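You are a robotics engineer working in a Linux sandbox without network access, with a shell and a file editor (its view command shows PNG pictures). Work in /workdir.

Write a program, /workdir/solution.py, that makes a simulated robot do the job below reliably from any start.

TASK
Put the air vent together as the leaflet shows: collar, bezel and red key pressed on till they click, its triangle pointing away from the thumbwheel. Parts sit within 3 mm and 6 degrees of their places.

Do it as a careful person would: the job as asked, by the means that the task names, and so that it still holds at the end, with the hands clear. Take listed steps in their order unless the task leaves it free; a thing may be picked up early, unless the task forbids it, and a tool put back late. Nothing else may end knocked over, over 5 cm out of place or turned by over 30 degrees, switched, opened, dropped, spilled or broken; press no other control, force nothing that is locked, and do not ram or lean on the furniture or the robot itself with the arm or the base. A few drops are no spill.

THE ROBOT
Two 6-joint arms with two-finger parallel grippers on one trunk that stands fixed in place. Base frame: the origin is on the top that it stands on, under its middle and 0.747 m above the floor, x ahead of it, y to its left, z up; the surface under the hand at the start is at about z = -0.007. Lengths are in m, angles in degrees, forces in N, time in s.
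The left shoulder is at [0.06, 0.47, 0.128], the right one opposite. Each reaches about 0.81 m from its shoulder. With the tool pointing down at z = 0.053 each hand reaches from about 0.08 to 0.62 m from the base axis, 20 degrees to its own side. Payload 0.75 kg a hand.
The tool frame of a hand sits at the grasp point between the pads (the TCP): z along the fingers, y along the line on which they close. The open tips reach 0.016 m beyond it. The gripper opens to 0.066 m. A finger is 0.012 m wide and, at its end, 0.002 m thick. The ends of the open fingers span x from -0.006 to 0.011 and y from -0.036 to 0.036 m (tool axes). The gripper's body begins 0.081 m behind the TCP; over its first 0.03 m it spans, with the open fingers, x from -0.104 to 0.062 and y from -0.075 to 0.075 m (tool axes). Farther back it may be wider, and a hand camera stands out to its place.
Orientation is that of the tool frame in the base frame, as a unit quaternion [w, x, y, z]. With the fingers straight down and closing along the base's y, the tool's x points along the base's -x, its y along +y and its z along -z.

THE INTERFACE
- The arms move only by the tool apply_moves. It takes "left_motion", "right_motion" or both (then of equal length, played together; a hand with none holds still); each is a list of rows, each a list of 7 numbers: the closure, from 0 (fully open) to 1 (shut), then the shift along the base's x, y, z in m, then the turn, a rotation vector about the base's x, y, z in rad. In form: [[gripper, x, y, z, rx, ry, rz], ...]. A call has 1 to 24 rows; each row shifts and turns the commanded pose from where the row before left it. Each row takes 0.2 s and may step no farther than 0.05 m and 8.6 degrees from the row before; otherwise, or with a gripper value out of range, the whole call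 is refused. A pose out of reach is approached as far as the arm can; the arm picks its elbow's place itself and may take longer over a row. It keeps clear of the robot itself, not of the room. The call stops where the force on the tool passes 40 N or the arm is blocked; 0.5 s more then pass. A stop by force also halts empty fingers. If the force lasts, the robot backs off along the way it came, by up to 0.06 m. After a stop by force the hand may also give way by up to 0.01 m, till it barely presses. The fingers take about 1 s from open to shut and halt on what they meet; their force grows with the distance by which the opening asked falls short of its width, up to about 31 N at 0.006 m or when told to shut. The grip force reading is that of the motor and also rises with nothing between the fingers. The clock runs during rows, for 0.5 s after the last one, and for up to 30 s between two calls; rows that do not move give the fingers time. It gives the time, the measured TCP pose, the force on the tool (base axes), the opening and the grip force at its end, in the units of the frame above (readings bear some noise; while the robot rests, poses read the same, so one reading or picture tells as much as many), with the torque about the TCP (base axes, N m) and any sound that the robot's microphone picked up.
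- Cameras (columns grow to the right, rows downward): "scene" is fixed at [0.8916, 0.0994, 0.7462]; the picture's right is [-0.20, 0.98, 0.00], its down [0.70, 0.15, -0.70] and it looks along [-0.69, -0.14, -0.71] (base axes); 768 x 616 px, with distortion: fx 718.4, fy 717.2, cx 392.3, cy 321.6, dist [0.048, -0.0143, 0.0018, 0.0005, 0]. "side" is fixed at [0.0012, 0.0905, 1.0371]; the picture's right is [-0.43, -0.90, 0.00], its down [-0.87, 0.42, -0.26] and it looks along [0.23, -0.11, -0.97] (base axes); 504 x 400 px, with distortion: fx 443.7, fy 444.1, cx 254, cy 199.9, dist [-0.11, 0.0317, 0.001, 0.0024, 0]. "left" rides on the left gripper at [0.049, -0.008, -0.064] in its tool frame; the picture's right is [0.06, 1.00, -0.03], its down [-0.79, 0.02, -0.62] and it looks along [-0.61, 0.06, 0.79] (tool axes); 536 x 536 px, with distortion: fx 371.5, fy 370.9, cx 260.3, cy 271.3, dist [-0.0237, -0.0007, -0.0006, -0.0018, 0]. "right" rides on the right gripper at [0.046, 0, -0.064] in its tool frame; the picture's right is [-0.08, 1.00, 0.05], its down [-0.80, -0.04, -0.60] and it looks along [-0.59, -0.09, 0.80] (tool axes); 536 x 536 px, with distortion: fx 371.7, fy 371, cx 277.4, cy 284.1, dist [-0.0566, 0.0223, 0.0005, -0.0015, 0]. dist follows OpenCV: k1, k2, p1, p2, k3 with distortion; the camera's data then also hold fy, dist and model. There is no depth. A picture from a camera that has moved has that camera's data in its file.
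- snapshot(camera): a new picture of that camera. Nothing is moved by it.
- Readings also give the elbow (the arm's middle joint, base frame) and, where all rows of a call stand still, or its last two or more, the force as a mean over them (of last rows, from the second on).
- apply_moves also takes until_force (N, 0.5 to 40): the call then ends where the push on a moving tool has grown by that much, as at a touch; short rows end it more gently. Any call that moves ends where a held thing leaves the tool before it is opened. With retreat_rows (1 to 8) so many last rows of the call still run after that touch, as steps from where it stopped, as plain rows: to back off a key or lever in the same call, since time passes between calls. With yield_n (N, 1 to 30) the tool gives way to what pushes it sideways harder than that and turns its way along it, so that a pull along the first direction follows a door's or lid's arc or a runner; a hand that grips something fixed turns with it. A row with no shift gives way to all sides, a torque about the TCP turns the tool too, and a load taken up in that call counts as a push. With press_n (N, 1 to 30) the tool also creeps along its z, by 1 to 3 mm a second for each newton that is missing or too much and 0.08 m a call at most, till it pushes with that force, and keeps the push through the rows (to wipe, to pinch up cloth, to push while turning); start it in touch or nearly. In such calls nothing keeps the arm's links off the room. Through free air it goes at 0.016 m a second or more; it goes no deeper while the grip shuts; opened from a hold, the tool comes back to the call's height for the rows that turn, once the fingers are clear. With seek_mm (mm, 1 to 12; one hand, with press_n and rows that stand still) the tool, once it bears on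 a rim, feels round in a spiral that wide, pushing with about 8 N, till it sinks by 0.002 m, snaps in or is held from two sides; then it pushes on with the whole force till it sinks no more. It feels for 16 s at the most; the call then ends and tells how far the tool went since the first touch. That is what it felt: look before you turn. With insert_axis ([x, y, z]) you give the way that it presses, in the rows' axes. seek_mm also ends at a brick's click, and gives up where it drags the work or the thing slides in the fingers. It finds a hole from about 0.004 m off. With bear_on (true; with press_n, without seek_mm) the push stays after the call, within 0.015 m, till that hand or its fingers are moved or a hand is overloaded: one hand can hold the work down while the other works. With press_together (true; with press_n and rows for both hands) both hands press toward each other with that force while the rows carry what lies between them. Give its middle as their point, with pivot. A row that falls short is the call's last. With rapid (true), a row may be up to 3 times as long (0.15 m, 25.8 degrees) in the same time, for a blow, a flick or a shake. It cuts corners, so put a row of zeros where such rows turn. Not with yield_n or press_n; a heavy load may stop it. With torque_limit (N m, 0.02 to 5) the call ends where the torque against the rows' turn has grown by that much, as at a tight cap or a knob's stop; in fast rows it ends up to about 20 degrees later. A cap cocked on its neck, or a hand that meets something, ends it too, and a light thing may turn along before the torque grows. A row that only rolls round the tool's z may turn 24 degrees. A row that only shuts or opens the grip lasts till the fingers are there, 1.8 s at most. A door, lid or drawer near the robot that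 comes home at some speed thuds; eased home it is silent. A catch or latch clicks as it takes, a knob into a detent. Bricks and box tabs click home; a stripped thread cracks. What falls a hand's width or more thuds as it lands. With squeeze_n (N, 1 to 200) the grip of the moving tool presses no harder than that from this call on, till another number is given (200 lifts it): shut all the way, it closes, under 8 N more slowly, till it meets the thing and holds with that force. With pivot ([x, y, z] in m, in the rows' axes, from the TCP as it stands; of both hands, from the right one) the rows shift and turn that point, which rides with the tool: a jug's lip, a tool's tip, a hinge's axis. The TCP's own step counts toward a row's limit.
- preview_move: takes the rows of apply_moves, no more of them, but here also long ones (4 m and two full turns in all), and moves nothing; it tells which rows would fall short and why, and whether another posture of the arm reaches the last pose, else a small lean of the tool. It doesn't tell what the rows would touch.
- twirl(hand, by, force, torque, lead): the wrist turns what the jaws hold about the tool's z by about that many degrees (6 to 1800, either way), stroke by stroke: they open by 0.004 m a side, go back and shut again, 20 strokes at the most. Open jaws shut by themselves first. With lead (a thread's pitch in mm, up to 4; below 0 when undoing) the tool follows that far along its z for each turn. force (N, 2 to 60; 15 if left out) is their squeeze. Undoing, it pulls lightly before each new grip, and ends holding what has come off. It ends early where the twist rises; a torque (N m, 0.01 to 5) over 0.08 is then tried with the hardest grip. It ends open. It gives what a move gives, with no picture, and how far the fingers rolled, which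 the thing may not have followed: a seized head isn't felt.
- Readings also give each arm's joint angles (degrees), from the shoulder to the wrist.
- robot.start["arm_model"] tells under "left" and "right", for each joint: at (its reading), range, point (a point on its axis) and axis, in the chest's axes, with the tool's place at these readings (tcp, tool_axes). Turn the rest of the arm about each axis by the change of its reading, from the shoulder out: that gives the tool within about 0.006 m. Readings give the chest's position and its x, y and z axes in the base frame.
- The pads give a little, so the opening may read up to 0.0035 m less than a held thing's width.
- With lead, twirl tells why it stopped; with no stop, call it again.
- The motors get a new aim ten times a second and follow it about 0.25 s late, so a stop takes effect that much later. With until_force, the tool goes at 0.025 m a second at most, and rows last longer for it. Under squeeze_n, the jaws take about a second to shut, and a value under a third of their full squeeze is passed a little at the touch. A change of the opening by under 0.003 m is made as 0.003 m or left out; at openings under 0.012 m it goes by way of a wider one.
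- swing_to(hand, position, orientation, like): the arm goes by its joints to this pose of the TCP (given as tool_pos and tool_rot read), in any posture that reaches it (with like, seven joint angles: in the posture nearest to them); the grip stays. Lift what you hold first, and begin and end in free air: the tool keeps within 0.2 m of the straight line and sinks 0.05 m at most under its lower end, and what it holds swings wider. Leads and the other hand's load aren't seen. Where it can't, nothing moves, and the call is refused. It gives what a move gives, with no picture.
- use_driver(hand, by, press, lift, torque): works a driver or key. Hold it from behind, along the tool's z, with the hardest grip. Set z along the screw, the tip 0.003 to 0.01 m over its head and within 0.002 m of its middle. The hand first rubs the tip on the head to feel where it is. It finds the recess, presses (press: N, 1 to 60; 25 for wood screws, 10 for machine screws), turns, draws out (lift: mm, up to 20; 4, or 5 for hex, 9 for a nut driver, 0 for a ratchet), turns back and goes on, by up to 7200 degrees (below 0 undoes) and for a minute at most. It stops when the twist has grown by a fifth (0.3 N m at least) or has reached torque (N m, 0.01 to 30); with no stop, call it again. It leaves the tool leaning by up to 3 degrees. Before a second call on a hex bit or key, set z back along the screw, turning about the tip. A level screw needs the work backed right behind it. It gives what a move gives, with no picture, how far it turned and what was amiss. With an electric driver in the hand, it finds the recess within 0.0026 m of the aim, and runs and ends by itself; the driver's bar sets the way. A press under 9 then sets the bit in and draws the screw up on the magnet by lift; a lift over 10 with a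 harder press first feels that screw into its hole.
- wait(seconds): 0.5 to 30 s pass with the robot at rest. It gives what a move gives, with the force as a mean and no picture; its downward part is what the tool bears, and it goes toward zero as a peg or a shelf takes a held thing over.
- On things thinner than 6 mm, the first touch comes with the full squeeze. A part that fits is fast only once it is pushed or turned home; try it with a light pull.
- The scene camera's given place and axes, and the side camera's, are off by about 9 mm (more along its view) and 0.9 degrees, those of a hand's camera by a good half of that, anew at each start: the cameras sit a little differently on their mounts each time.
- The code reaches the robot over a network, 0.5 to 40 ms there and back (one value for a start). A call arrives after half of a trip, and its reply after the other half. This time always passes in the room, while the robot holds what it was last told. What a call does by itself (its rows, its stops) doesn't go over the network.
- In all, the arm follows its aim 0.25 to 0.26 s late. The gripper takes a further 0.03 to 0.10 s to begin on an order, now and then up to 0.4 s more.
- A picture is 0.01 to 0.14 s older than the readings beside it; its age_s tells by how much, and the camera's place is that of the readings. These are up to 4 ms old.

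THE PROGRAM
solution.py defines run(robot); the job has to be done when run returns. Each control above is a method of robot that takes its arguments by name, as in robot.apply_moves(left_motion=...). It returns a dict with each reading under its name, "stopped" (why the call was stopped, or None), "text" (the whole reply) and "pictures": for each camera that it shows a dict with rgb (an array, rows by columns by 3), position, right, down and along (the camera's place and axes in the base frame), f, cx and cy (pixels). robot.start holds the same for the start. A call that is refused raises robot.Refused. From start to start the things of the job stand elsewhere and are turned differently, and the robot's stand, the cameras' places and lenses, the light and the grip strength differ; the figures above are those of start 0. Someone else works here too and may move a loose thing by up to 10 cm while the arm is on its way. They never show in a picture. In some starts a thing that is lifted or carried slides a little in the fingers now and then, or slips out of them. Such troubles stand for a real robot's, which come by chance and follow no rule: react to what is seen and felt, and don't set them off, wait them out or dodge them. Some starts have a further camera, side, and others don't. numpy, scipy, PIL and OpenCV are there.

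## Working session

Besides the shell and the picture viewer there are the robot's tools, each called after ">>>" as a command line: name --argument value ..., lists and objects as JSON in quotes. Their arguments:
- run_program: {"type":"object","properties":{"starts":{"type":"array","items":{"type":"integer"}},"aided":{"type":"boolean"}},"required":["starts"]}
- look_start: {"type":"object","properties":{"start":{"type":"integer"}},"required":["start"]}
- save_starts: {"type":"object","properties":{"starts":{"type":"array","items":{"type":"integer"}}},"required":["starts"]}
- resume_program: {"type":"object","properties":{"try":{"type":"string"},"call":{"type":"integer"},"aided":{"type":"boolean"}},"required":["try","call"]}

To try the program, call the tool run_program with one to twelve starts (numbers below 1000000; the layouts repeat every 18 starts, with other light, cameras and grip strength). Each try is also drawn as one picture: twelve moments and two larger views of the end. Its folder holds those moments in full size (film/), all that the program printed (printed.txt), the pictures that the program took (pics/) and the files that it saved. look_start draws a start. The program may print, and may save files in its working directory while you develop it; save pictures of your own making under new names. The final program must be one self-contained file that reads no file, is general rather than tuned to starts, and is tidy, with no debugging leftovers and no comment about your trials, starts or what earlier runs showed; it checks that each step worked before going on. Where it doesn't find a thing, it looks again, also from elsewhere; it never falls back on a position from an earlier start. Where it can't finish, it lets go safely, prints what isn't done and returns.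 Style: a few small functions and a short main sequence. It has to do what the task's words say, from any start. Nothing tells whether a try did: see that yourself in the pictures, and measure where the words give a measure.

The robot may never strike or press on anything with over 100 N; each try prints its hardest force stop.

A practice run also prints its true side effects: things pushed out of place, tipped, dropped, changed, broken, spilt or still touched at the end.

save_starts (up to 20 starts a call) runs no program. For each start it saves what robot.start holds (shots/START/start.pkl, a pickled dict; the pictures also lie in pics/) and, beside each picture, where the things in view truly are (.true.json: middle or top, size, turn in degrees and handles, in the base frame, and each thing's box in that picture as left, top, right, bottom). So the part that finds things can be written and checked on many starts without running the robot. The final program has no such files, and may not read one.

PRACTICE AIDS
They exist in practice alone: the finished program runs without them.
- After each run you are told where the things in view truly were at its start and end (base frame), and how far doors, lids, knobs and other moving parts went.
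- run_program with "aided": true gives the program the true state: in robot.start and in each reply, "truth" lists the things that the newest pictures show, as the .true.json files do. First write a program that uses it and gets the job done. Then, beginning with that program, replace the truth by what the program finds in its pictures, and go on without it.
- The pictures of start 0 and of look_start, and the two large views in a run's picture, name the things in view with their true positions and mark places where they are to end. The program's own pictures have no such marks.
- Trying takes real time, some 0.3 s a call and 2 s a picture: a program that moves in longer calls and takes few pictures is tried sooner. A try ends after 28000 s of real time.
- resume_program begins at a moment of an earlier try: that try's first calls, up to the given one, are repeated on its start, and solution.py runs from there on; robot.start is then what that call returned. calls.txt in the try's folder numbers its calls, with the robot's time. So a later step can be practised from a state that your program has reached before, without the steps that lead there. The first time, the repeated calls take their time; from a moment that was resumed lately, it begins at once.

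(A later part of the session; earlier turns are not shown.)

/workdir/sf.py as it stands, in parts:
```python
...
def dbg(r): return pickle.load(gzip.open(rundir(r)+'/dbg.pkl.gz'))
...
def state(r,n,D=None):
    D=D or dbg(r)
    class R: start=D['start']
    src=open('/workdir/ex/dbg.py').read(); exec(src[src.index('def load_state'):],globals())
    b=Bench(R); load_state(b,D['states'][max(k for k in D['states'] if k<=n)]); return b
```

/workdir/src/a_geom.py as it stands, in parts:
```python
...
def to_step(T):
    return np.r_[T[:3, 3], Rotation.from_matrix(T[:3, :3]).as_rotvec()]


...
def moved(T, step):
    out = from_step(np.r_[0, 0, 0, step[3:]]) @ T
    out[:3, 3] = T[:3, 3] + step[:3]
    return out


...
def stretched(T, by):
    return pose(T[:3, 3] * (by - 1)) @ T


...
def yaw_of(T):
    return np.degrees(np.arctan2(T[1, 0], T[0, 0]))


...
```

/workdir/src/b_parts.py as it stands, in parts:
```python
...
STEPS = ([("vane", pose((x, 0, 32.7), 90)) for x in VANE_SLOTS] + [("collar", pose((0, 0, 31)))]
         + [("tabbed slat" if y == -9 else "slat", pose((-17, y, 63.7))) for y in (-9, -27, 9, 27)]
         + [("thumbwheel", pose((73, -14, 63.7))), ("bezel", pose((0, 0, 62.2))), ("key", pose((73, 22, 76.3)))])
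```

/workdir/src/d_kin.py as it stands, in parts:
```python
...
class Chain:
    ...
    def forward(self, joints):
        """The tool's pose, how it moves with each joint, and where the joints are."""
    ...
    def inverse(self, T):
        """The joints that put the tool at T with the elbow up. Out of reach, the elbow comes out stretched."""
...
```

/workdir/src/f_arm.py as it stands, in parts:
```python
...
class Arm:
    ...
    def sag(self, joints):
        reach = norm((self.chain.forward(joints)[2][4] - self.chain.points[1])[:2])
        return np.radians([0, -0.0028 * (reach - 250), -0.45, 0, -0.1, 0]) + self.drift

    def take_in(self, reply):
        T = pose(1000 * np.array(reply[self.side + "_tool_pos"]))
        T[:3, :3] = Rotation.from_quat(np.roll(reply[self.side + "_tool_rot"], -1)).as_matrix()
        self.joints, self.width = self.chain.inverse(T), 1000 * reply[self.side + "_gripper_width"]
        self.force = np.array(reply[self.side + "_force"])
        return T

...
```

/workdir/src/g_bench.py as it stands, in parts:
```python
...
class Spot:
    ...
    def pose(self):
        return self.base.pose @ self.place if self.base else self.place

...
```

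View /workdir/v/f.png

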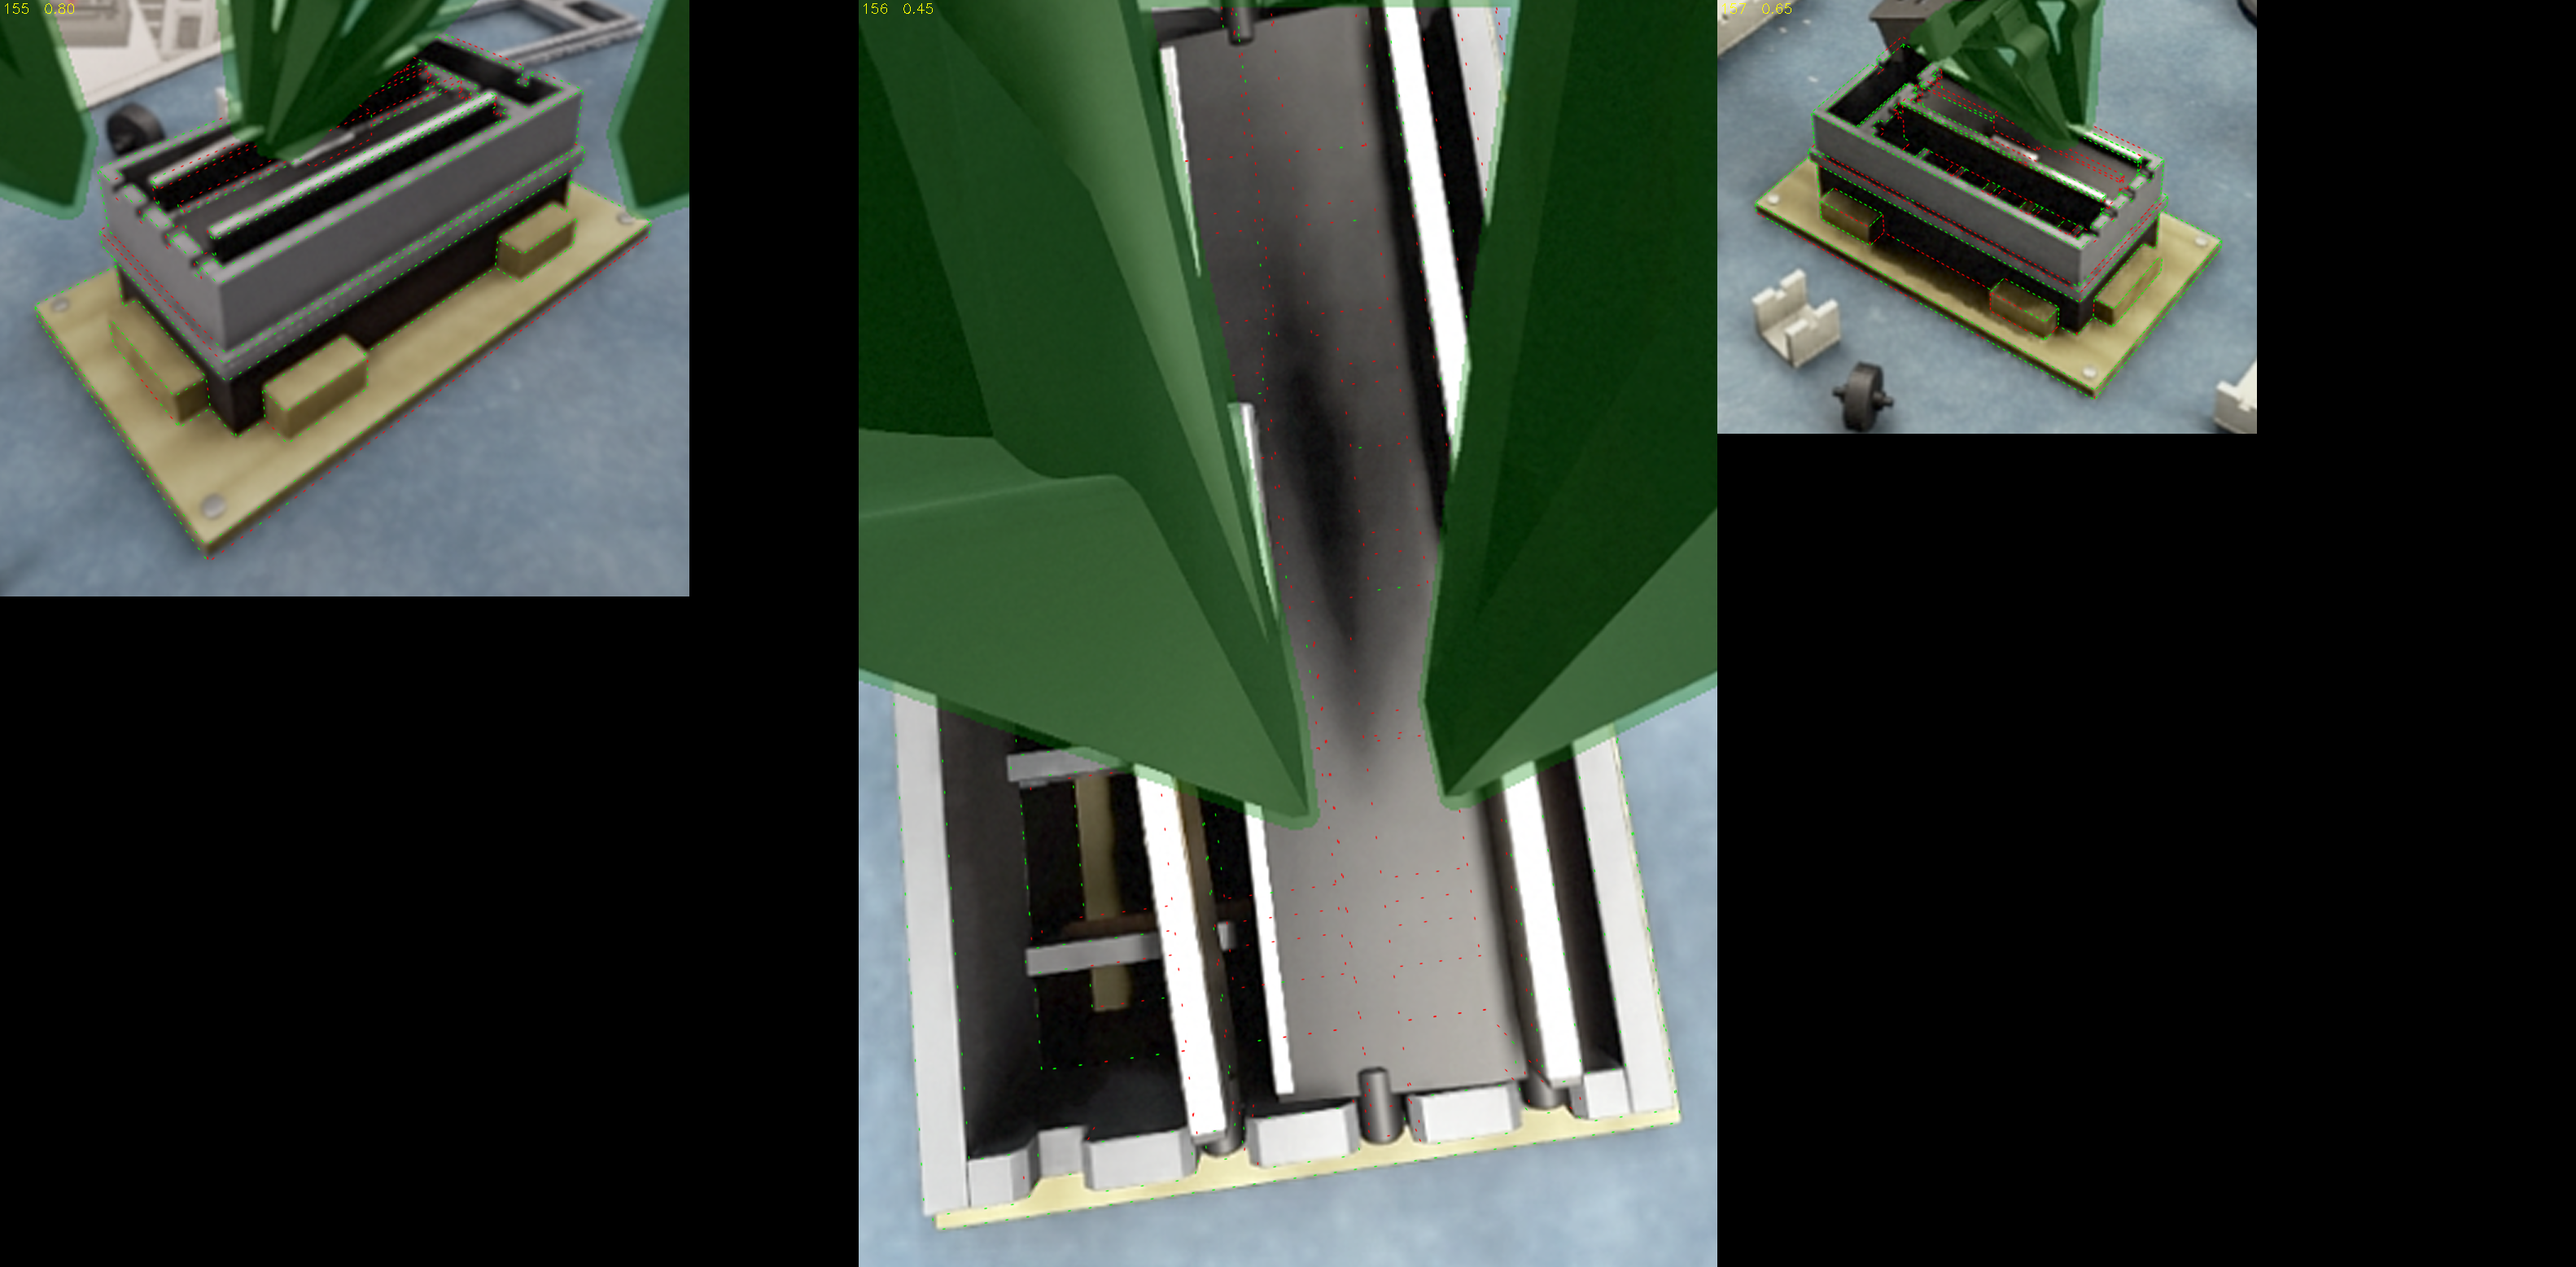

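```bash
cd /workdir && python3 hl.py 022_start327 768 850 key | cut -c1-150 | grep -v rows; python3 - <<'E'
from sf import *
r='022_start327'; D=dbg(r); b=state(r,766,D); print(b.scale)
for m in D['misfit']:
    if m[2]=='key': print(m)
E
```

```text
770 true ([142.0, 152.0, -1.0], 66, 0)
770 fit key 147.1 150.9 -11.1  -0.1  -0.0  65.6 0.89 moved  -1.2   2.8  -1.8  -0.0  -0.1   0.5 #169 
771 r 144.6 150.3  24.3 |  -0.8   0.1  -1.9   0.0  -0.1  -0.0 | F 5 -9 1 w37.0  
772 r 144.4 152.0  20.9 |  -1.5   1.6  -0.3   0.9  -0.0   0.0 | F -4 6 1 w37.0  
773 r 145.0 151.5  17.7 |  -1.6   0.8   1.5   0.6  -0.0  -0.0 | F 4 -7 2 w37.0  
774 r 147.1 152.3  13.0 |   0.0   1.4   1.8   0.6   0.2  -0.1 | F -2 2 4 w37.0  
775 r 147.1 151.7  11.6 |   0.0   0.9   0.5   0.3  -0.1  -0.1 | F 10 -14 -1 w37.0  
776 r 147.0 152.2   6.9 |  -0.1   0.7  -0.1  -0.0  -0.1  -0.0 | F -0 2 4 w37.0  
777 r 147.2 150.8   1.3 |   0.1  -0.6  -1.1  -0.0   0.0  -0.0 | F -5 7 1 w37.0  
778 r 146.9 151.8  -1.3 |  -0.2   0.7   0.9   0.3   0.1  -0.0 | F 4 -6 2 w37.0  
779 r 147.9 150.3  -6.5 |   0.8  -0.6   0.4   0.2   0.1  -0.0 | F -1 1 5 w37.0  
780 r 147.1 150.8  -6.1 |   0.0  -0.1   0.3  -0.2  -0.1  -0.0 | F 9 -13 1 w37.0  
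782 r 146.5 151.2  -2.9 |   0.0   0.6  -1.6  -0.1  -0.1  -0.0 | F -0 0 -7 w24.5  
783 r 147.4 149.5   1.0 |   0.9  -1.1  -2.5  -0.6  -0.3   0.1 | F 1 0 -6 w24.5  
784 r 147.5 149.3   8.1 |   1.0  -1.3  -0.3  -0.4  -0.2  -0.1 | F -6 11 -4 w24.5  
785 r 147.1 150.1  14.0 |   0.6  -0.5   0.9  -0.0   0.1  -0.1 | F -4 5 -6 w24.5  
788 true ([77.0, 29.0, 119.0], 1, 16)
790 fit key  79.7  28.4 108.0 -13.7  11.3   1.4 0.77 moved  -0.1  -0.2  -1.7  -1.7   0.3   0.4 #172 
791 r  81.9  31.3 113.8 |   1.1   2.7   3.2  -0.1  -0.6   0.1 | F -7 9 0 w24.5  
792 r  80.6  29.3 105.7 |  -0.2   1.8  -0.9  -0.6  -0.9  -0.1 | F -12 13 -0 w24.5  
793 r  80.7  27.6 103.2 |  -0.3   1.0   0.5  -0.0  -0.3   0.1 | F -12 13 1 w24.5  
794 r  80.0  28.7  98.8 |  -0.9   1.7   1.6   0.5   0.3  -0.2 | F -5 4 1 w24.5  
795 r  80.7  27.2  93.0 |  -0.2   0.6   1.7   0.3   0.1  -0.3 | F -1 1 4 w24.5  
796 r  81.8  26.5  91.9 |   0.8  -0.0   0.6   0.0  -0.3  -0.1 | F 6 -7 0 w24.5  
797 r  77.6  23.9  92.7 |  -0.7   0.1   1.9  -0.5   0.6  -0.2 | F 1 6 4 w24.5  
798 r  77.6  23.9  92.7 |  -0.7   0.0   1.9  -0.6   0.6  -0.2 | F -2 9 5 w24.5  
799 r  77.6  23.9  92.8 |  -0.7   0.0   2.0  -0.6   0.6  -0.2 | F -2 9 5 w24.5  
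800 r  73.1  20.9  93.7 |  -4.3  -2.6   1.4  -0.7   1.2  -0.4 | F -2 5 -5 w24.5  
801 r  65.8  12.6  92.8 | -11.5 -10.5   2.3  -1.8   2.1   0.5 | F 1 1 1 w24.5  
802 r  65.6  11.6  91.4 | -11.5 -11.2   2.0  -1.2   1.6   0.9 | F -3 3 1 w24.5  
803 r  64.8   9.2  90.6 | -12.1 -13.3   2.1  -1.6   1.6   1.4 | F 10 -9 -4 w24.5  
804 r  65.7  10.3  90.6 | -11.2 -12.1   2.1  -1.3   1.3   1.0 | F 3 -2 -0 w24.5  
805 r  65.7  10.3  90.6 | -11.2 -12.1   2.1  -1.3   1.3   1.0 | F 3 -2 -0 w24.5  
806 r  68.3  12.8  90.3 |  -1.3  -1.8  -0.3  -0.1   0.2   0.3 | F 3 -2 -2 w24.5  
807 r  72.4  18.3  91.2 |  -1.2  -0.4   2.2  -0.1   0.2   0.4 | F 8 -6 -3 w24.5  
808 r  73.5  21.7  90.5 |  -3.9  -1.3   2.3  -0.0   0.7   0.4 | F -6 4 4 w24.5  
809 r  73.7  21.8  90.4 |  -3.8  -1.2   2.2  -0.0   0.6   0.4 | F -12 8 7 w24.5  
810 r  73.8  21.9  90.4 |  -3.6  -1.1   2.2  -0.0   0.6   0.4 | F -9 7 6 w24.5  
812 true ([70.0, 24.0, 98.0], 1, 2)
814 fit key  73.6  25.9  87.5  -0.4   0.3   0.4 0.80 moved  -0.0  -0.1  -0.1  -0.8   0.3   0.1 #175 misfit 6.4
815 r  72.7  28.9 108.7 |  -0.7   3.4   9.3   0.4  -0.2  -0.1 | F 8 -7 -3 w24.5  
816 r  73.2  27.9 107.3 |  -0.2   2.3   2.9   0.2  -0.4  -0.1 | F -6 5 1 w24.5  
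817 r  75.7  25.9 105.8 |   2.3   0.3  -1.5  -0.3  -1.0  -0.1 | F -8 6 0 w24.5  
818 r  77.2  24.9 112.5 |   3.8  -0.6  -1.9  -0.7  -1.5  -0.1 | F -1 -1 -6 w24.5  
820 true ([80.0, 27.0, 119.0], 1, 14)
822 fit key  82.5  26.8 107.5 -11.2  10.3   1.1 0.76 moved   0.0   0.2  -0.1   0.9  -0.3  -0.0 #178 
823 r  83.5  28.8 113.7 |   1.2   1.8   5.1   0.4  -0.6   0.1 | F -0 -1 3 w24.5  
824 r  83.3  26.6 104.6 |   2.3   0.2   1.6  -0.0  -0.6  -0.2 | F -2 3 5 w24.5  
825 r  83.0  27.1 104.3 |   2.0   0.6   1.3   0.1  -0.5  -0.2 | F 2 -2 1 w24.5  
826 r  81.8  26.9 104.9 |   0.9   0.5   1.9   0.1  -0.1  -0.0 | F 8 -8 -3 w24.5  
827 r  80.8  27.9 105.6 |  -0.2   1.5   2.7   0.4   0.2  -0.1 | F 1 -1 3 w24.5  
828 r  80.4  26.2 100.7 |  -0.6  -0.2  -2.2  -0.4  -0.0  -0.2 | F 0 0 4 w24.5  
829 r  81.1  26.2 101.2 |   0.1  -0.3  -1.7  -0.6  -0.3  -0.3 | F 2 -1 -6 w24.5  
830 r  79.2  28.4  99.1 |  -1.8   2.1   2.7   0.6   0.4  -0.4 | F -3 4 3 w24.5  
831 r  80.6  27.4  91.7 |  -0.4   1.0   0.1   0.3   0.1   0.1 | F -1 2 5 w24.5  
832 r  81.1  25.5  91.1 |   0.1  -0.9  -0.6   0.0  -0.2   0.0 | F 3 -1 -3 w24.5  
833 r  79.5  27.3  94.7 |  -1.5   0.9   3.6   0.3   0.1   0.2 | F 4 -4 1 w24.5  
834 r  79.4  27.4  93.3 |  -1.5   1.0   1.8   0.4   0.2  -0.0 | F 3 -2 0 w24.5  
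835 r  80.4  27.3  93.4 |  -0.6   0.8   1.8   0.2   0.2   0.1 | F -4 3 2 w24.5  
836 r  80.5  27.4  93.4 |  -0.5   0.9   1.8   0.2   0.2   0.1 | F 0 0 2 w24.5  
837 r  67.7  14.6  94.8 | -10.6  -9.2   3.8  -1.0   1.3   0.6 | F -5 5 4 w24.5  
838 r  68.4  15.0  94.9 |  -9.9  -8.8   3.9  -1.1   1.3   0.4 | F -3 4 2 w24.5  
839 r  68.4  15.0  94.9 |  -9.9  -8.8   3.9  -1.1   1.3   0.4 | F -4 3 4 w24.5  
840 r  63.3  10.4  94.0 |  -7.2  -6.4   0.7  -1.3   1.5   0.2 | F -3 3 -4 w24.5  
841 r  61.3   8.1  93.5 | -11.2 -10.5   1.8  -1.4   1.7   0.8 | F -1 1 -7 w24.5  
842 r  63.7   9.8  91.6 | -11.0 -10.6   1.5  -1.6   1.8   0.9 | F -2 2 1 w24.5  
843 r  67.4  10.7  90.5 |  -9.5 -11.6   1.8  -1.0   1.0   0.9 | F 1 0 -2 w24.5  
844 r  67.4  10.9  90.1 |  -9.5 -11.5   1.4  -1.4   1.3   0.9 | F 5 -6 5 w24.5  
845 r  68.2  11.4  90.8 |  -8.7 -10.9   2.1  -1.6   1.3   0.8 | F 8 -7 -4 w24.5  
846 r  70.8  16.5  91.9 |  -0.4   1.3   1.1  -0.1   0.4   0.3 | F 2 -2 -1 w24.5  
847 r  73.2  19.0  90.3 |  -1.1  -0.0   1.1   0.0   0.2   0.2 | F -5 4 3 w24.5  
848 r  74.3  20.1  90.2 |  -3.1  -2.7   1.8  -0.4   0.6   0.4 | F -3 1 3 w24.5  
849 r  74.5  20.2  90.2 |  -3.0  -2.7   1.8  -0.4   0.6   0.4 | F -7 5 4 w24.5  
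850 r  79.2  22.4  90.1 |   1.8  -0.4   1.6  -0.6   0.0   0.0 | F 6 -5 -3 w24.5  
1.0647689567453469
(814, 'place', 'key', np.float64(6.426953975528804), array([-4.1 ,  2.5 ,  6.29, -0.4 ,  0.32,  0.37]), np.float64(0.7992977789131895))
(854, 'place', 'key', np.float64(8.912069412702081), array([ 1.29,  0.69,  8.57, -1.66,  0.22,  0.2 ]), np.float64(0.7869025249748173))
(880, 'place', 'key', np.float64(6.369732253920404), array([-0.1 ,  2.73,  6.17, -0.33, -0.67,  0.25]), np.float64(0.7541963042520097))
(918, 'place', 'key', np.float64(6.554080327384099), array([-1.44,  0.81,  6.39, -0.35, -0.47,  0.25]), np.float64(0.8149117036439545))
(943, 'place', 'key', np.float64(3.35953012433606), array([ 1.98,  1.31,  3.26,  0.03, -0.46,  0.03]), np.float64(0.801417973546895))
(1006, 'place', 'key', np.float64(6.7162366307479715), array([-0.01,  1.04,  6.31, -1.16,  0.97,  0.19]), np.float64(0.7632600761663226))
(1040, 'place', 'key', np.float64(7.603243938868502), array([-0.11, -0.32,  6.99, -1.57,  1.59,  0.46]), np.float64(0.8174101099582419))
(1070, 'place', 'key', np.float64(5.7896530003664), array([ 0.03,  1.1 ,  5.72,  0.01,  0.32, -0.06]), np.float64(0.7805533729408406))
(1103, 'place', 'key', np.float64(6.173844055484011), array([-0.03, -1.52,  5.92, -0.15,  1.08, -0.13]), np.float64(0.7870047141633255))
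(1125, 'place', 'key', np.float64(5.747274845753682), array([ 2.46, -0.25,  5.58, -0.55, -0.37,  0.08]), np.float64(0.719620256995312))
(1174, 'place', 'key', np.float64(3.695435945871381), array([-1.91,  0.97,  3.47, -0.51,  0.65,  0.02]), np.float64(0.6837878991272986))
(1181, 'inspect', 'key', np.float64(2.7244917948343583), array([-0.17,  3.5 ,  0.3 , -1.49, -1.42, -2.03]), np.float64(0.6188259951565144))
(1238, 'place', 'key', np.float64(2.3078069829247028), array([-1.05,  0.14,  2.17,  0.22,  0.48,  0.25]), np.float64(0.8227354733718685))
(1246, 'inspect', 'key', np.float64(1.346913381029708), array([-0.14, -0.61,  1.21, -0.6 , -0.15,  0.75]), np.float64(0.795698859051767))
```

```bash
cd /workdir && grep -H "^key" runs/01[3-9]*/printed.txt runs/02*/printed.txt | sed 's/runs\///; s/\/printed.txt//' | cut -c1-150; cat kp.py
```

```text
016_start139:key 811 R:3.1 p3.0 i1.3 F23 snap
016_start29:key 771 L:2.7 p1.7 R:0.1 p0.7 i0.8 F20 snap
016_start30:key 903 L:4.7 p2.0 R:0.3 p1.3 i1.5 F22 snap
016_start37:key 754 R:1.2 p4.7 p1.2 i1.1 F13 snap
016_start40:key 751 R:0.2 p1.0 snap
016_start79:key 761 R:5.4 p2.2 i1.3 F28 snap
017_start301:key 852 R:3.1 p1.9 i1.0 F22 snap
017_start302:key 704 R:3.9 snap
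017_start303:key 863 R:1.2 p0.2 i0.6 F23 R:0.0 p5.6 p4.7 p6.4 p7.0 snap pop pop
017_start304:key 886 R:1.1 p1.3 i0.6 F32 snap
017_start305:key 921 R:0.2 p0.9 i1.5 F33 snap
017_start306:key 740 R:2.2 p2.3 i0.7 F20 snap
017_start307:key 752 R:0.9 p0.4 i1.2 F18 snap
017_start308:key 761 R:1.7 p1.3 i0.8 F27 snap
017_start309:key 839 R:0.1 p4.9 p4.1 p0.9 i0.4 F23 snap
017_start311:key 800 R:1.0 !804 R:2.0 p1.5 i1.9 F26 snap
018_start300:key 776 L:5.0 p0.8 R:0.5 p0.4 i0.5 F8 snap
018_start303:key 802 R:1.8 p0.6 i0.5 F14 snap
018_start310:key 810 R:0.3 p1.5 i1.2 F12 snap
018_start312:key 808 R:2.1 p2.2 i0.2 F10 snap
018_start313:key 919 R:5.4 snap
018_start314:key 726 R:3.3 p1.4 i0.6 F15 snap
019_start315:key 756 L:3.1 p1.2 R:0.6 p1.8 i0.5 F15 snap
019_start316:key 960 L:3.5 p0.6 R:1.0 p0.5 i0.3 F12 snap
019_start317:key 773 L:2.9 p0.1 R:0.3 !818 R:2.5 p0.7 i0.8 F13 snap
019_start318:key 852 L:5.1 p0.4 R:0.5 p0.6 i0.3 F15 snap
019_start319:key 709 R:3.4 p1.1 i0.5 F9 snap
019_start320:key 726 R:4.2 snap
020_start324:key 1024 R:2.1 p1.8 i1.0 F12 snap
021_start321:key 154 found@197 [(150, [103.0, -76.0, 7.0], (-1.0))] [(21, [639.0, 46.0, -6.0], (1.0))] None true ([0.066, -0.124, 0.048], -78.0, 50)
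021_start325:key 153 found@198 [(67, [202.0, 135.0, -10.0], (1.0))] [(32, [117.0, -73.0, 0.0], (-0.0))] None true ([0.205, 0.136, -0.003], 108.0, 180)
022_start327:key 766 R:0.3 p6.4 p8.9 p6.4 p6.6 p3.4 R:1.0 p6.7 p7.6 p5.8 p6.2 p5.7 R:1.8 p3.7 i2.7 R:0.1 p2.3 i1.3 F8 snap
022_start328:key 704 R:0.5 p1.2 i1.5 F17 snap
022_start330:key 1227 R:2.1 p1.6 i0.4 F10 snap
022_start331:key 919 R:5.8 p3.4 i1.3 F12 snap
from sf import *
for d in sorted(sum((glob.glob(f'runs/{a}*') for a in sys.argv[2:]),[])):
    r=os.path.basename(d); D=dbg(r); n0=[m[0] for m in D['misfit'] if m[2]==sys.argv[1] and m[1]=='inspect']
    if not n0: continue
    b=state(r,n0[0],D); H=inv(b.housing.pose@stretched(dict(STEPS)[sys.argv[1]],b.scale)); out=[]; first=None
    for n,_,k,o in D['moves']:
        for arm in b.arms:
            if n0[0]<n<n0[0]+45 and len(k.get(arm.side+'_motion',[]))==3:
                arm.take_in(o); T=H@arm.pose@TIP; out.append('%.0f,%.0f,%.0f'%tuple(H[:3,:3]@arm.force)+('*' if 'heard' in o else ''))
                if first is None: first=T[:3,3]
    print(r[4:],np.round(first),np.round(T[:3,3]),' '.join(out))
```

```bash
cd /workdir && cat > ky.py <<'E'
# key attempts: key origin relative to its seat along the guided part
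from sf import *
for d in sorted(sum((glob.glob(f'runs/{a}*') for a in sys.argv[2:]),[])):
    r=os.path.basename(d)
    try: D=dbg(r)
    except Exception: continue
    kind=sys.argv[1]; M={m[0]:m for m in D['moves']}
    F=[f for f in D['fits'] if f['kind']==kind and len(f['views'])>1]
    if not F: continue
    b=state(r,F[0]['n'],D); S=inv(b.housing.pose@stretched(dict(STEPS)[kind],b.scale))
    for f,g in zip(F,F[1:]+[None]):
        P=S@f['fit'][0]
        if P[2,3]<15 or norm(P[:2,3])>30: continue
        end=g['n'] if g else f['n']+40
        ns=[n for n in range(f['n']+1,end) if n in D['nudges']]
        if not ns: continue
        place=inv(D['nudges'][ns[0]][0])@f['fit'][0]; side=[s for s in('left','right') if s+'_motion' in M[ns[0]][2]][0]
        tr=[to_step(S@D['nudges'][n][2]@place)*[1,1,1,57,57,57] for n in ns]
        ty=(S@D['nudges'][ns[-1]][2])
        print(r[:3],r[9:],'s%.2f'%b.scale,side[0],'yaw%4.0f'%yaw_of(ty),'lean%3.0f'%np.degrees(np.arccos(-ty[2,2])),'|',' '.join('%.0f,%.0f,%.1f/%.0f'%(t[0],t[1],t[2],t[4]) for t in tr if t[2]<7)[:170],'=>',g and np.round((S@g['fit'][0])[:3,3],1))
E
python3 ky.py key 018 019 022
```

```text
018 300 s0.92 r yaw -90 lean  1 | 1,2,3.6/12 -1,-1,3.3/12 -1,-0,3.0/9 -1,-1,2.8/5 -1,-1,1.7/1 -0,0,-0.6/0 => [-0.6 -0.  -0.5]
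018 303 s1.04 r yaw -90 lean 14 | 2,2,4.4/12 2,2,4.4/12 -1,-1,4.2/13 -1,-1,3.4/10 -1,-2,2.6/7 -1,-1,1.5/4 -1,-2,1.6/1 -1,-1,0.9/0 0,-1,0.7/0 => [ 0.1 -0.5  0.4]
018 310 s0.93 r yaw   0 lean  1 | 3,1,6.9/12 2,1,3.7/12 2,1,3.8/12 -1,-0,4.0/12 -1,-0,3.3/10 -1,-0,2.2/7 -1,-1,1.4/4 -1,-0,0.6/1 -1,-0,0.6/0 => [-0.2  0.1  1.3]
018 312 s0.99 r yaw -90 lean 13 | 3,1,7.0/12 2,2,3.2/12 -1,-0,3.4/12 -1,-1,3.6/10 -1,0,1.7/7 -1,0,1.8/4 -1,1,0.8/1 -1,0,0.7/1 -1,0,0.6/1 -0,1,0.5/0 => [-0.9  0.7  1.8]
018 313 s0.98 r yaw  90 lean 23 | 3,1,5.4/12 2,2,5.4/12 2,2,5.3/12 2,2,5.3/12 2,3,5.3/12 2,3,5.6/12 1,3,5.9/12 -0,1,5.8/13 -1,1,5.8/13 -1,-0,4.3/10 -1,-1,3.3/7 -1,-1,2.3/4 -1,-1,2.0/1 -1,-0,1.6/0 => [-0.7 -0.2  1.3]
018 314 s1.03 r yaw -90 lean 12 | 2,2,3.9/12 -1,-0,3.8/12 -1,-0,4.0/12 -1,-0,3.4/10 -1,-1,3.7/7 -1,-0,1.5/4 -1,-0,0.3/1 -1,0,0.5/1 => [-0.8 -0.   0.9]
019 315 s1.00 r yaw -90 lean  2 | 1,2,3.7/12 -1,1,3.3/12 -0,-0,3.9/12 -1,-1,3.4/10 -1,-1,3.7/7 -1,-1,2.5/4 -0,-0,1.7/1 0,-0,1.9/-0 => [0.5 0.2 1.7]
019 316 s0.92 r yaw -90 lean  1 | 2,2,6.1/12 3,2,2.6/12 3,2,2.6/12 2,2,2.4/12 -2,-0,3.4/13 -2,-0,3.4/13 -2,-1,3.8/13 -2,-1,3.7/10 -2,-1,3.6/7 -1,-1,2.0/4 -1,-0,1.1/1 -1,1,1.4/0 -1,1,1.7/0 -0,1,-0.5/0 => [-0.1  0.5 -0. ]
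019 317 s1.07 r yaw -90 lean  2 | 2,1,2.3/12 3,1,2.3/12 3,1,2.3/12 2,2,2.3/12 -2,-0,2.9/13 -1,-0,2.3/10 -1,-0,2.1/7 -1,-0,0.9/4 -1,-0,0.6/1 0,0,0.9/-0 => [-0.4  0.8  0.5]
019 318 s0.92 r yaw -90 lean  1 | 2,2,6.5/12 2,3,4.4/12 2,2,2.0/12 -1,-1,2.2/12 -1,-0,1.4/10 -1,-0,0.6/7 -1,-1,1.0/4 -1,-1,0.5/1 -1,1,0.4/0 => [-0.7  0.7  0.1]
019 319 s1.06 r yaw  90 lean  3 | 3,3,6.4/12 3,3,3.2/12 2,2,3.7/12 -1,-1,4.4/12 -2,-4,6.1/10 -1,-3,3.5/7 -1,-3,2.0/4 -1,-3,1.2/1 -1,-3,1.0/0 -1,-3,0.7/0 -1,-2,0.3/0 -0,-2,0.3/0 -0,-2,0.3/0 => [ 0.2 -1.6  0.6]
019 320 s0.94 r yaw  88 lean 21 | 2,2,5.1/12 2,2,5.0/12 2,3,4.9/12 2,2,4.9/12 2,2,4.9/12 2,2,4.9/12 1,2,5.1/13 -1,1,5.1/12 -1,1,5.0/13 -1,-0,4.1/10 -1,-1,2.4/7 -1,-1,1.3/4 -1,-1,0.3/1 => [-0.7 -0.9  0.4]
022 327 s1.06 r yaw -90 lean  2 | 2,3,5.3/12 3,2,4.1/12 -1,-1,4.9/12 -1,-1,4.9/13 -1,-1,5.0/13 -6,-3,5.9/11 -13,-11,4.9/8 -12,-12,3.4/5 -13,-14,2.6/2 -12,-13,2.6/1 -12,-13,2.6/1 -9,-10,2.4/1 -5,-5,3.3/1 - => [-4.1  2.5  6.3]
022 327 s1.06 r yaw -90 lean  1 | 2,3,3.6/12 2,1,3.1/12 1,3,6.7/12 1,3,5.3/12 2,3,5.3/12 2,3,5.3/12 -11,-10,6.8/13 -11,-9,6.9/13 -11,-9,6.9/13 -16,-14,5.9/11 -17,-16,5.3/8 -14,-14,3.4/5 -10,-12,2.3/1 -10, => [1.3 0.7 8.6]
022 327 s1.06 r yaw -90 lean  2 | 3,-2,3.4/12 -1,3,3.4/12 -0,2,2.9/12 -3,3,5.5/8 -2,3,3.7/5 -3,3,2.3/1 -2,3,2.2/1 -1,1,2.0/0 -0,1,1.2/0 => [-0.1  2.7  6.2]
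022 327 s1.06 r yaw -90 lean  1 | 0,5,4.8/12 1,5,4.5/12 0,4,5.7/12 1,3,5.7/12 2,3,5.4/12 2,2,5.4/12 -18,-15,5.9/8 -14,-14,3.4/5 -11,-12,2.6/2 -10,-12,2.5/1 -10,-12,2.2/1 -6,-7,2.2/1 -3,-3,2.1/1 -2,-2,2.1/ => [-1.4  0.8  6.4]
022 327 s1.06 r yaw-180 lean  2 | 2,3,5.4/12 2,3,5.4/12 3,3,5.0/12 2,2,5.6/12 2,3,5.2/12 1,3,5.6/12 0,0,5.2/12 0,0,5.2/12 0,0,5.3/12 0,-1,4.7/10 -0,-0,3.8/7 -0,-1,3.2/4 0,-1,1.5/1 0,-2,1.8/1 0,-1,1.7/1 0, => [-0.   1.   6.3]
022 327 s1.06 r yaw-180 lean  2 | 3,3,3.7/12 4,2,4.0/12 3,1,4.4/12 3,1,4.4/12 3,1,4.4/12 3,1,4.4/12 0,0,5.0/12 0,0,5.0/12 0,0,5.0/12 0,-1,4.7/10 -0,-1,3.9/7 -1,-1,4.6/4 -0,-1,2.5/1 -0,-1,1.5/1 -0,-1,1.8/0 => [-0.1 -0.3  7. ]
022 327 s1.06 r yaw 180 lean  1 | 3,-3,7.0/12 2,-3,4.6/12 2,-2,4.5/12 2,-1,4.5/12 2,-1,4.5/12 2,-1,4.4/12 3,-3,4.3/12 -0,1,4.8/12 -0,2,4.7/12 -0,2,4.7/12 -0,1,4.1/8 -0,1,3.5/4 -0,1,2.1/-0 0,1,1.3/-0 => [0.  1.1 5.7]
022 327 s1.06 r yaw 180 lean  1 | 2,2,4.9/12 2,2,3.7/12 -0,-1,5.0/12 0,-1,4.5/12 0,-1,4.5/12 -0,-2,3.6/10 -1,-1,3.7/7 -0,-1,2.7/4 -0,-1,1.7/1 -0,-2,2.1/0 -0,-1,1.6/1 -0,-1,1.4/0 -0,-1,1.4/0 => [-0.  -1.5  5.9]
022 327 s1.06 r yaw  90 lean  4 | 3,1,5.4/12 2,1,3.8/12 2,2,3.9/12 -1,0,4.5/12 -1,0,4.5/12 -1,0,4.5/12 -2,2,5.6/10 -1,1,3.4/7 -1,-1,1.8/5 -1,-0,1.5/1 -1,-1,1.5/1 -1,0,1.8/0 -1,1,2.5/0 -1,0,2.1/0 => [-1.9  1.   3.5]
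022 327 s1.06 r yaw   0 lean  1 | 3,2,3.2/12 -1,-1,4.4/12 -2,-2,3.1/10 -2,-1,2.4/7 -1,-1,1.2/4 -2,-2,1.6/1 -2,-2,1.6/1 -2,-2,1.6/1 -1,-1,1.4/0 -1,-1,1.3/-0 => [-1.1  0.1  2.2]
022 328 s0.93 r yaw   0 lean  1 | 2,1,4.1/12 2,1,4.2/12 1,2,4.3/12 1,2,4.3/12 1,3,4.3/12 1,3,4.2/12 -1,0,4.5/12 -2,0,4.4/12 -1,0,4.4/12 -2,0,3.6/10 -2,0,2.7/7 -2,0,1.2/4 -2,0,1.1/1 -2,0,1.0/1 -2,0,1.0/1 - => [-0.4  0.3  1. ]
022 330 s0.99 r yaw -90 lean 13 | 2,2,3.1/12 -1,-1,3.5/12 -1,-1,3.6/10 -1,-0,1.8/7 -1,0,1.5/4 -1,0,1.2/1 -1,-0,1.2/0 -0,1,1.5/0 => [-0.8  0.5  1.4]
022 331 s0.98 r yaw  90 lean 24 | 1,1,5.1/12 1,1,5.1/12 1,1,5.1/12 1,1,5.1/11 1,1,5.3/12 1,1,5.3/12 -1,0,5.3/13 -1,1,5.2/12 -1,1,5.2/12 -1,0,4.6/10 -1,0,4.6/7 -1,-1,2.0/4 -1,-1,1.5/1 -1,-0,1.3/0 => [-1.3 -0.3  2.9]
```

```bash
cd /workdir && cat ctl.py | cut -c1-250; cat > pl.py <<'E'
# per start: joint play from free-air nudges (aim - joints regress on the direction of motion)
from sf import *
for d in sorted(sum((glob.glob(f'runs/{a}*') for a in sys.argv[1:]),[])):
    r=os.path.basename(d); D=dbg(r); b=state(r,100,D); out=[]
    for arm in b.arms:
        arm.take_in(D['start']); arm.drift[:]=0; rows=[]; prev=None
        T=arm.chain.forward(arm.joints+arm.sag(arm.joints))[0]
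        for n,name,k,o in D['moves']:
            if arm.side+'_motion' not in k: continue
            q0=arm.joints.copy()
            for row in k[arm.side+'_motion']: T=moved(T,np.r_[1000*np.array(row[1:4]),row[4:]])
            arm.take_in(o); aim=arm.chain.inverse(T)
            if o['stopped'] or 'out of reach' in o['text']: T=arm.chain.forward(arm.joints)[0]; prev=None; continue
            cur=(aim-arm.joints,arm.joints-q0) if n in D['nudges'] else None
            if cur and prev: rows.append(np.r_[cur[0]-prev[0],cur[1],prev[1]])
            prev=cur
        R=np.degrees(np.array(rows)); s=[]
        if len(R)<20: continue
        for j in range(6):
            m=(R[:,6+j]*R[:,12+j]<0)&(np.abs(R[:,6+j])>.05)&(np.abs(R[:,12+j])>.05)
            v=R[m,j]*np.sign(R[m,6+j])/2
            s.append('%.2f±%.2f'%(np.median(v),1.48*np.median(np.abs(v-np.median(v)))) if m.sum()>2 else '   -     ')
        out.append(' '.join(s[:5]))
    print(r[9:],' | '.join(out))
E
python3 pl.py 018 019 022
```

```text
from sf import *
def ctl(r):
    D=dbg(r); s=int(r.split('start')[1]); 
    st=D.get('start') or pickle.load(open(f'/workdir/shots/{s}/start.pkl','rb')); out={}
    class R: start=st
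    for side in ('left','right'):
        a=Arm(R,side); T=a.chain.forward(a.aim)[0]; L=[]
        for n,name,k,o in D['moves']:
            if side+'_motion' not in k: continue
            if o['stopped']: break
            q0=a.joints.copy(); a0=a.chain.inverse(T); rows=np.array(k[side+'_motion'])
            for row in rows: T=moved(T,row[1:]*[1000,1000,1000,1,1,1])
            a.take_in(o); J=a.chain.forward(a.joints)[1]
            tau=J[:3].T@np.array(o[side+'_force'])/1000+J[3:].T@np.array(o[side+'_wrist_torque'])
            L.append(np.r_[n,len(rows),np.degrees(np.r_[q0,a.joints,a0,a.chain.inverse(T)]),tau,norm(rows[-1,1:4])*1000])
        out[side]=np.array(L)
    return out
if __name__=='__main__':
    import itertools
    W=1500; im=np.full((1500,1800,3),255,np.uint8)
    def plot(i,j,x,y,xr,yr,t,col=(0,0,0)):
        cv2.rectangle(im,(j*300,i*300),(j*300+300,i*300+300),(0,0,0)); cv2.line(im,(j*300+150,i*300),(j*300+150,i*300+300),(200,200,200)); cv2.line(im,(j*300,i*300+150),(j*300+300,i*300+150),(200,200,200))
        cv2.putText(im,f'{t} {xr} {yr}',(j*300+3,i*300+14),0,.45,(0,0,200))
        for a,b in zip(x,y): cv2.circle(im,(int(j*300+150+148*np.clip(a/xr,-1,1)),int(i*300+150-148*np.clip(b/yr,-1,1))),1,col,-1)
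    for r,col in zip(('011_start0','011_start2','011_start4','011_start7'),((0,0,0),(255,0,0),(0,150,0),(0,0,255))):
      for side,L in ctl(r).items():
        L=L[(L[:,1]==1)&(L[:,0]<400)]
        if len(L)<30: continue
        q0,q1,a0,a1,tau=[L[:,2+6*k:8+6*k] for k in range(5)]
        for j in range(6):
            e=(a1-q1)[:,j]; m=np.median(e); R=[.6,2,1.5,1,1,1][j]
            plot(0,j,e,tau[:,j],R,[.5,6,5,.3,.5,.2][j],f'j{j} tau vs aim-q',col)
            plot(1,j,(a1-q0)[:,j]-m,(q1-q0)[:,j],R*1.5,R*1.5,'move vs aim-q0',col)
            plot(2,j,(a1-a0)[:,j],e-m,R*1.5,R,'aim-q vs daim',col)
            plot(3,j,q1[:,2]-70,e,50,R,'aim-q vs elbow',col)
            plot(4,j,(q1-q0)[:,j],e-m,R*1.5,R,'aim-q vs move',col)
            print(r,side,j,np.polyfit(np.radians(e),tau[:,j],1),end=' | ') if j in(1,2) else 0
        print()
    cv2.imwrite('v/f.png',im)
300 0.02±0.10 0.27±0.32 0.17±0.22 0.05±0.12 0.05±0.18 | 0.01±0.08 0.46±0.25 0.19±0.31 0.04±0.12 0.15±0.13
303 0.01±0.08 0.32±0.14 0.17±0.17 0.04±0.11 0.06±0.16 | 0.01±0.12 0.37±0.14 0.20±0.24 0.00±0.12 0.09±0.20
310 0.04±0.06 0.52±0.47 0.26±0.24 -0.01±0.12 0.03±0.12 | 0.02±0.06 0.59±0.30 0.19±0.11 0.03±0.12 0.11±0.17
312 0.05±0.05 0.29±0.16 0.03±0.20 0.00±0.11 -0.06±0.17 | 0.03±0.13 0.42±0.43 0.20±0.21 0.01±0.10 0.02±0.17
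313 0.02±0.06 0.55±0.43 0.31±0.27 0.03±0.11 0.09±0.17 | 0.04±0.14 0.27±0.32 0.15±0.27 0.01±0.11 -0.02±0.19
314 0.01±0.09 0.32±0.41 0.14±0.17 0.03±0.11 -0.03±0.16 | 0.05±0.18 0.40±0.34 0.22±0.19 0.02±0.13 0.08±0.16
315 0.04±0.06 0.32±0.10 0.15±0.28 0.00±0.09 0.01±0.21 | -0.05±0.12 0.28±0.34 0.32±0.25 0.06±0.15 0.10±0.21
316 0.00±0.09 0.29±0.37 0.15±0.20 0.01±0.12 0.06±0.15 | 0.05±0.13 0.37±0.29 0.22±0.24 0.04±0.14 0.02±0.15
317 0.04±0.06 0.26±0.18 0.25±0.22 0.03±0.10 0.07±0.20 | 0.02±0.09 0.32±0.33 0.21±0.22 0.03±0.13 0.04±0.19
318 -0.00±0.11 0.25±0.28 0.16±0.18 0.02±0.09 0.05±0.14 | -0.03±0.08 0.29±0.51 0.25±0.21 0.03±0.12 0.06±0.20
319 0.03±0.11 0.27±0.38 0.17±0.33 0.04±0.13 0.01±0.15 | 0.05±0.09 0.29±0.53 0.18±0.21 0.01±0.14 -0.03±0.19
320 0.06±0.05 0.29±0.39 0.18±0.25 0.02±0.14 -0.02±0.16 | -0.06±0.11 0.25±0.31 0.22±0.22 0.05±0.07 0.07±0.20
325 0.01±0.11 0.26±0.30 0.14±0.21 0.04±0.12 -0.03±0.18
327 0.01±0.12 0.34±0.19 0.24±0.12 -0.01±0.12 0.06±0.13 | 0.04±0.10 0.25±0.39 0.14±0.24 0.01±0.14 -0.02±0.15
328 -0.06±0.03 0.39±0.21 0.18±0.12 0.01±0.16 0.08±0.14 | -0.02±0.09 0.30±0.45 0.17±0.35 -0.01±0.11 0.13±0.18
329    -      0.48±0.07    -         -         -      |    -         -         -         -         -     
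330 -0.00±0.09 0.21±0.31 0.22±0.32 -0.01±0.12 0.00±0.16 | 0.03±0.14 0.31±0.26 0.19±0.22 0.01±0.14 0.02±0.16
331 -0.03±0.07 0.31±0.53 0.21±0.15 -0.01±0.11 -0.02±0.23 | 0.05±0.16 0.16±0.32 0.20±0.21 0.01±0.11 -0.00±0.16
```

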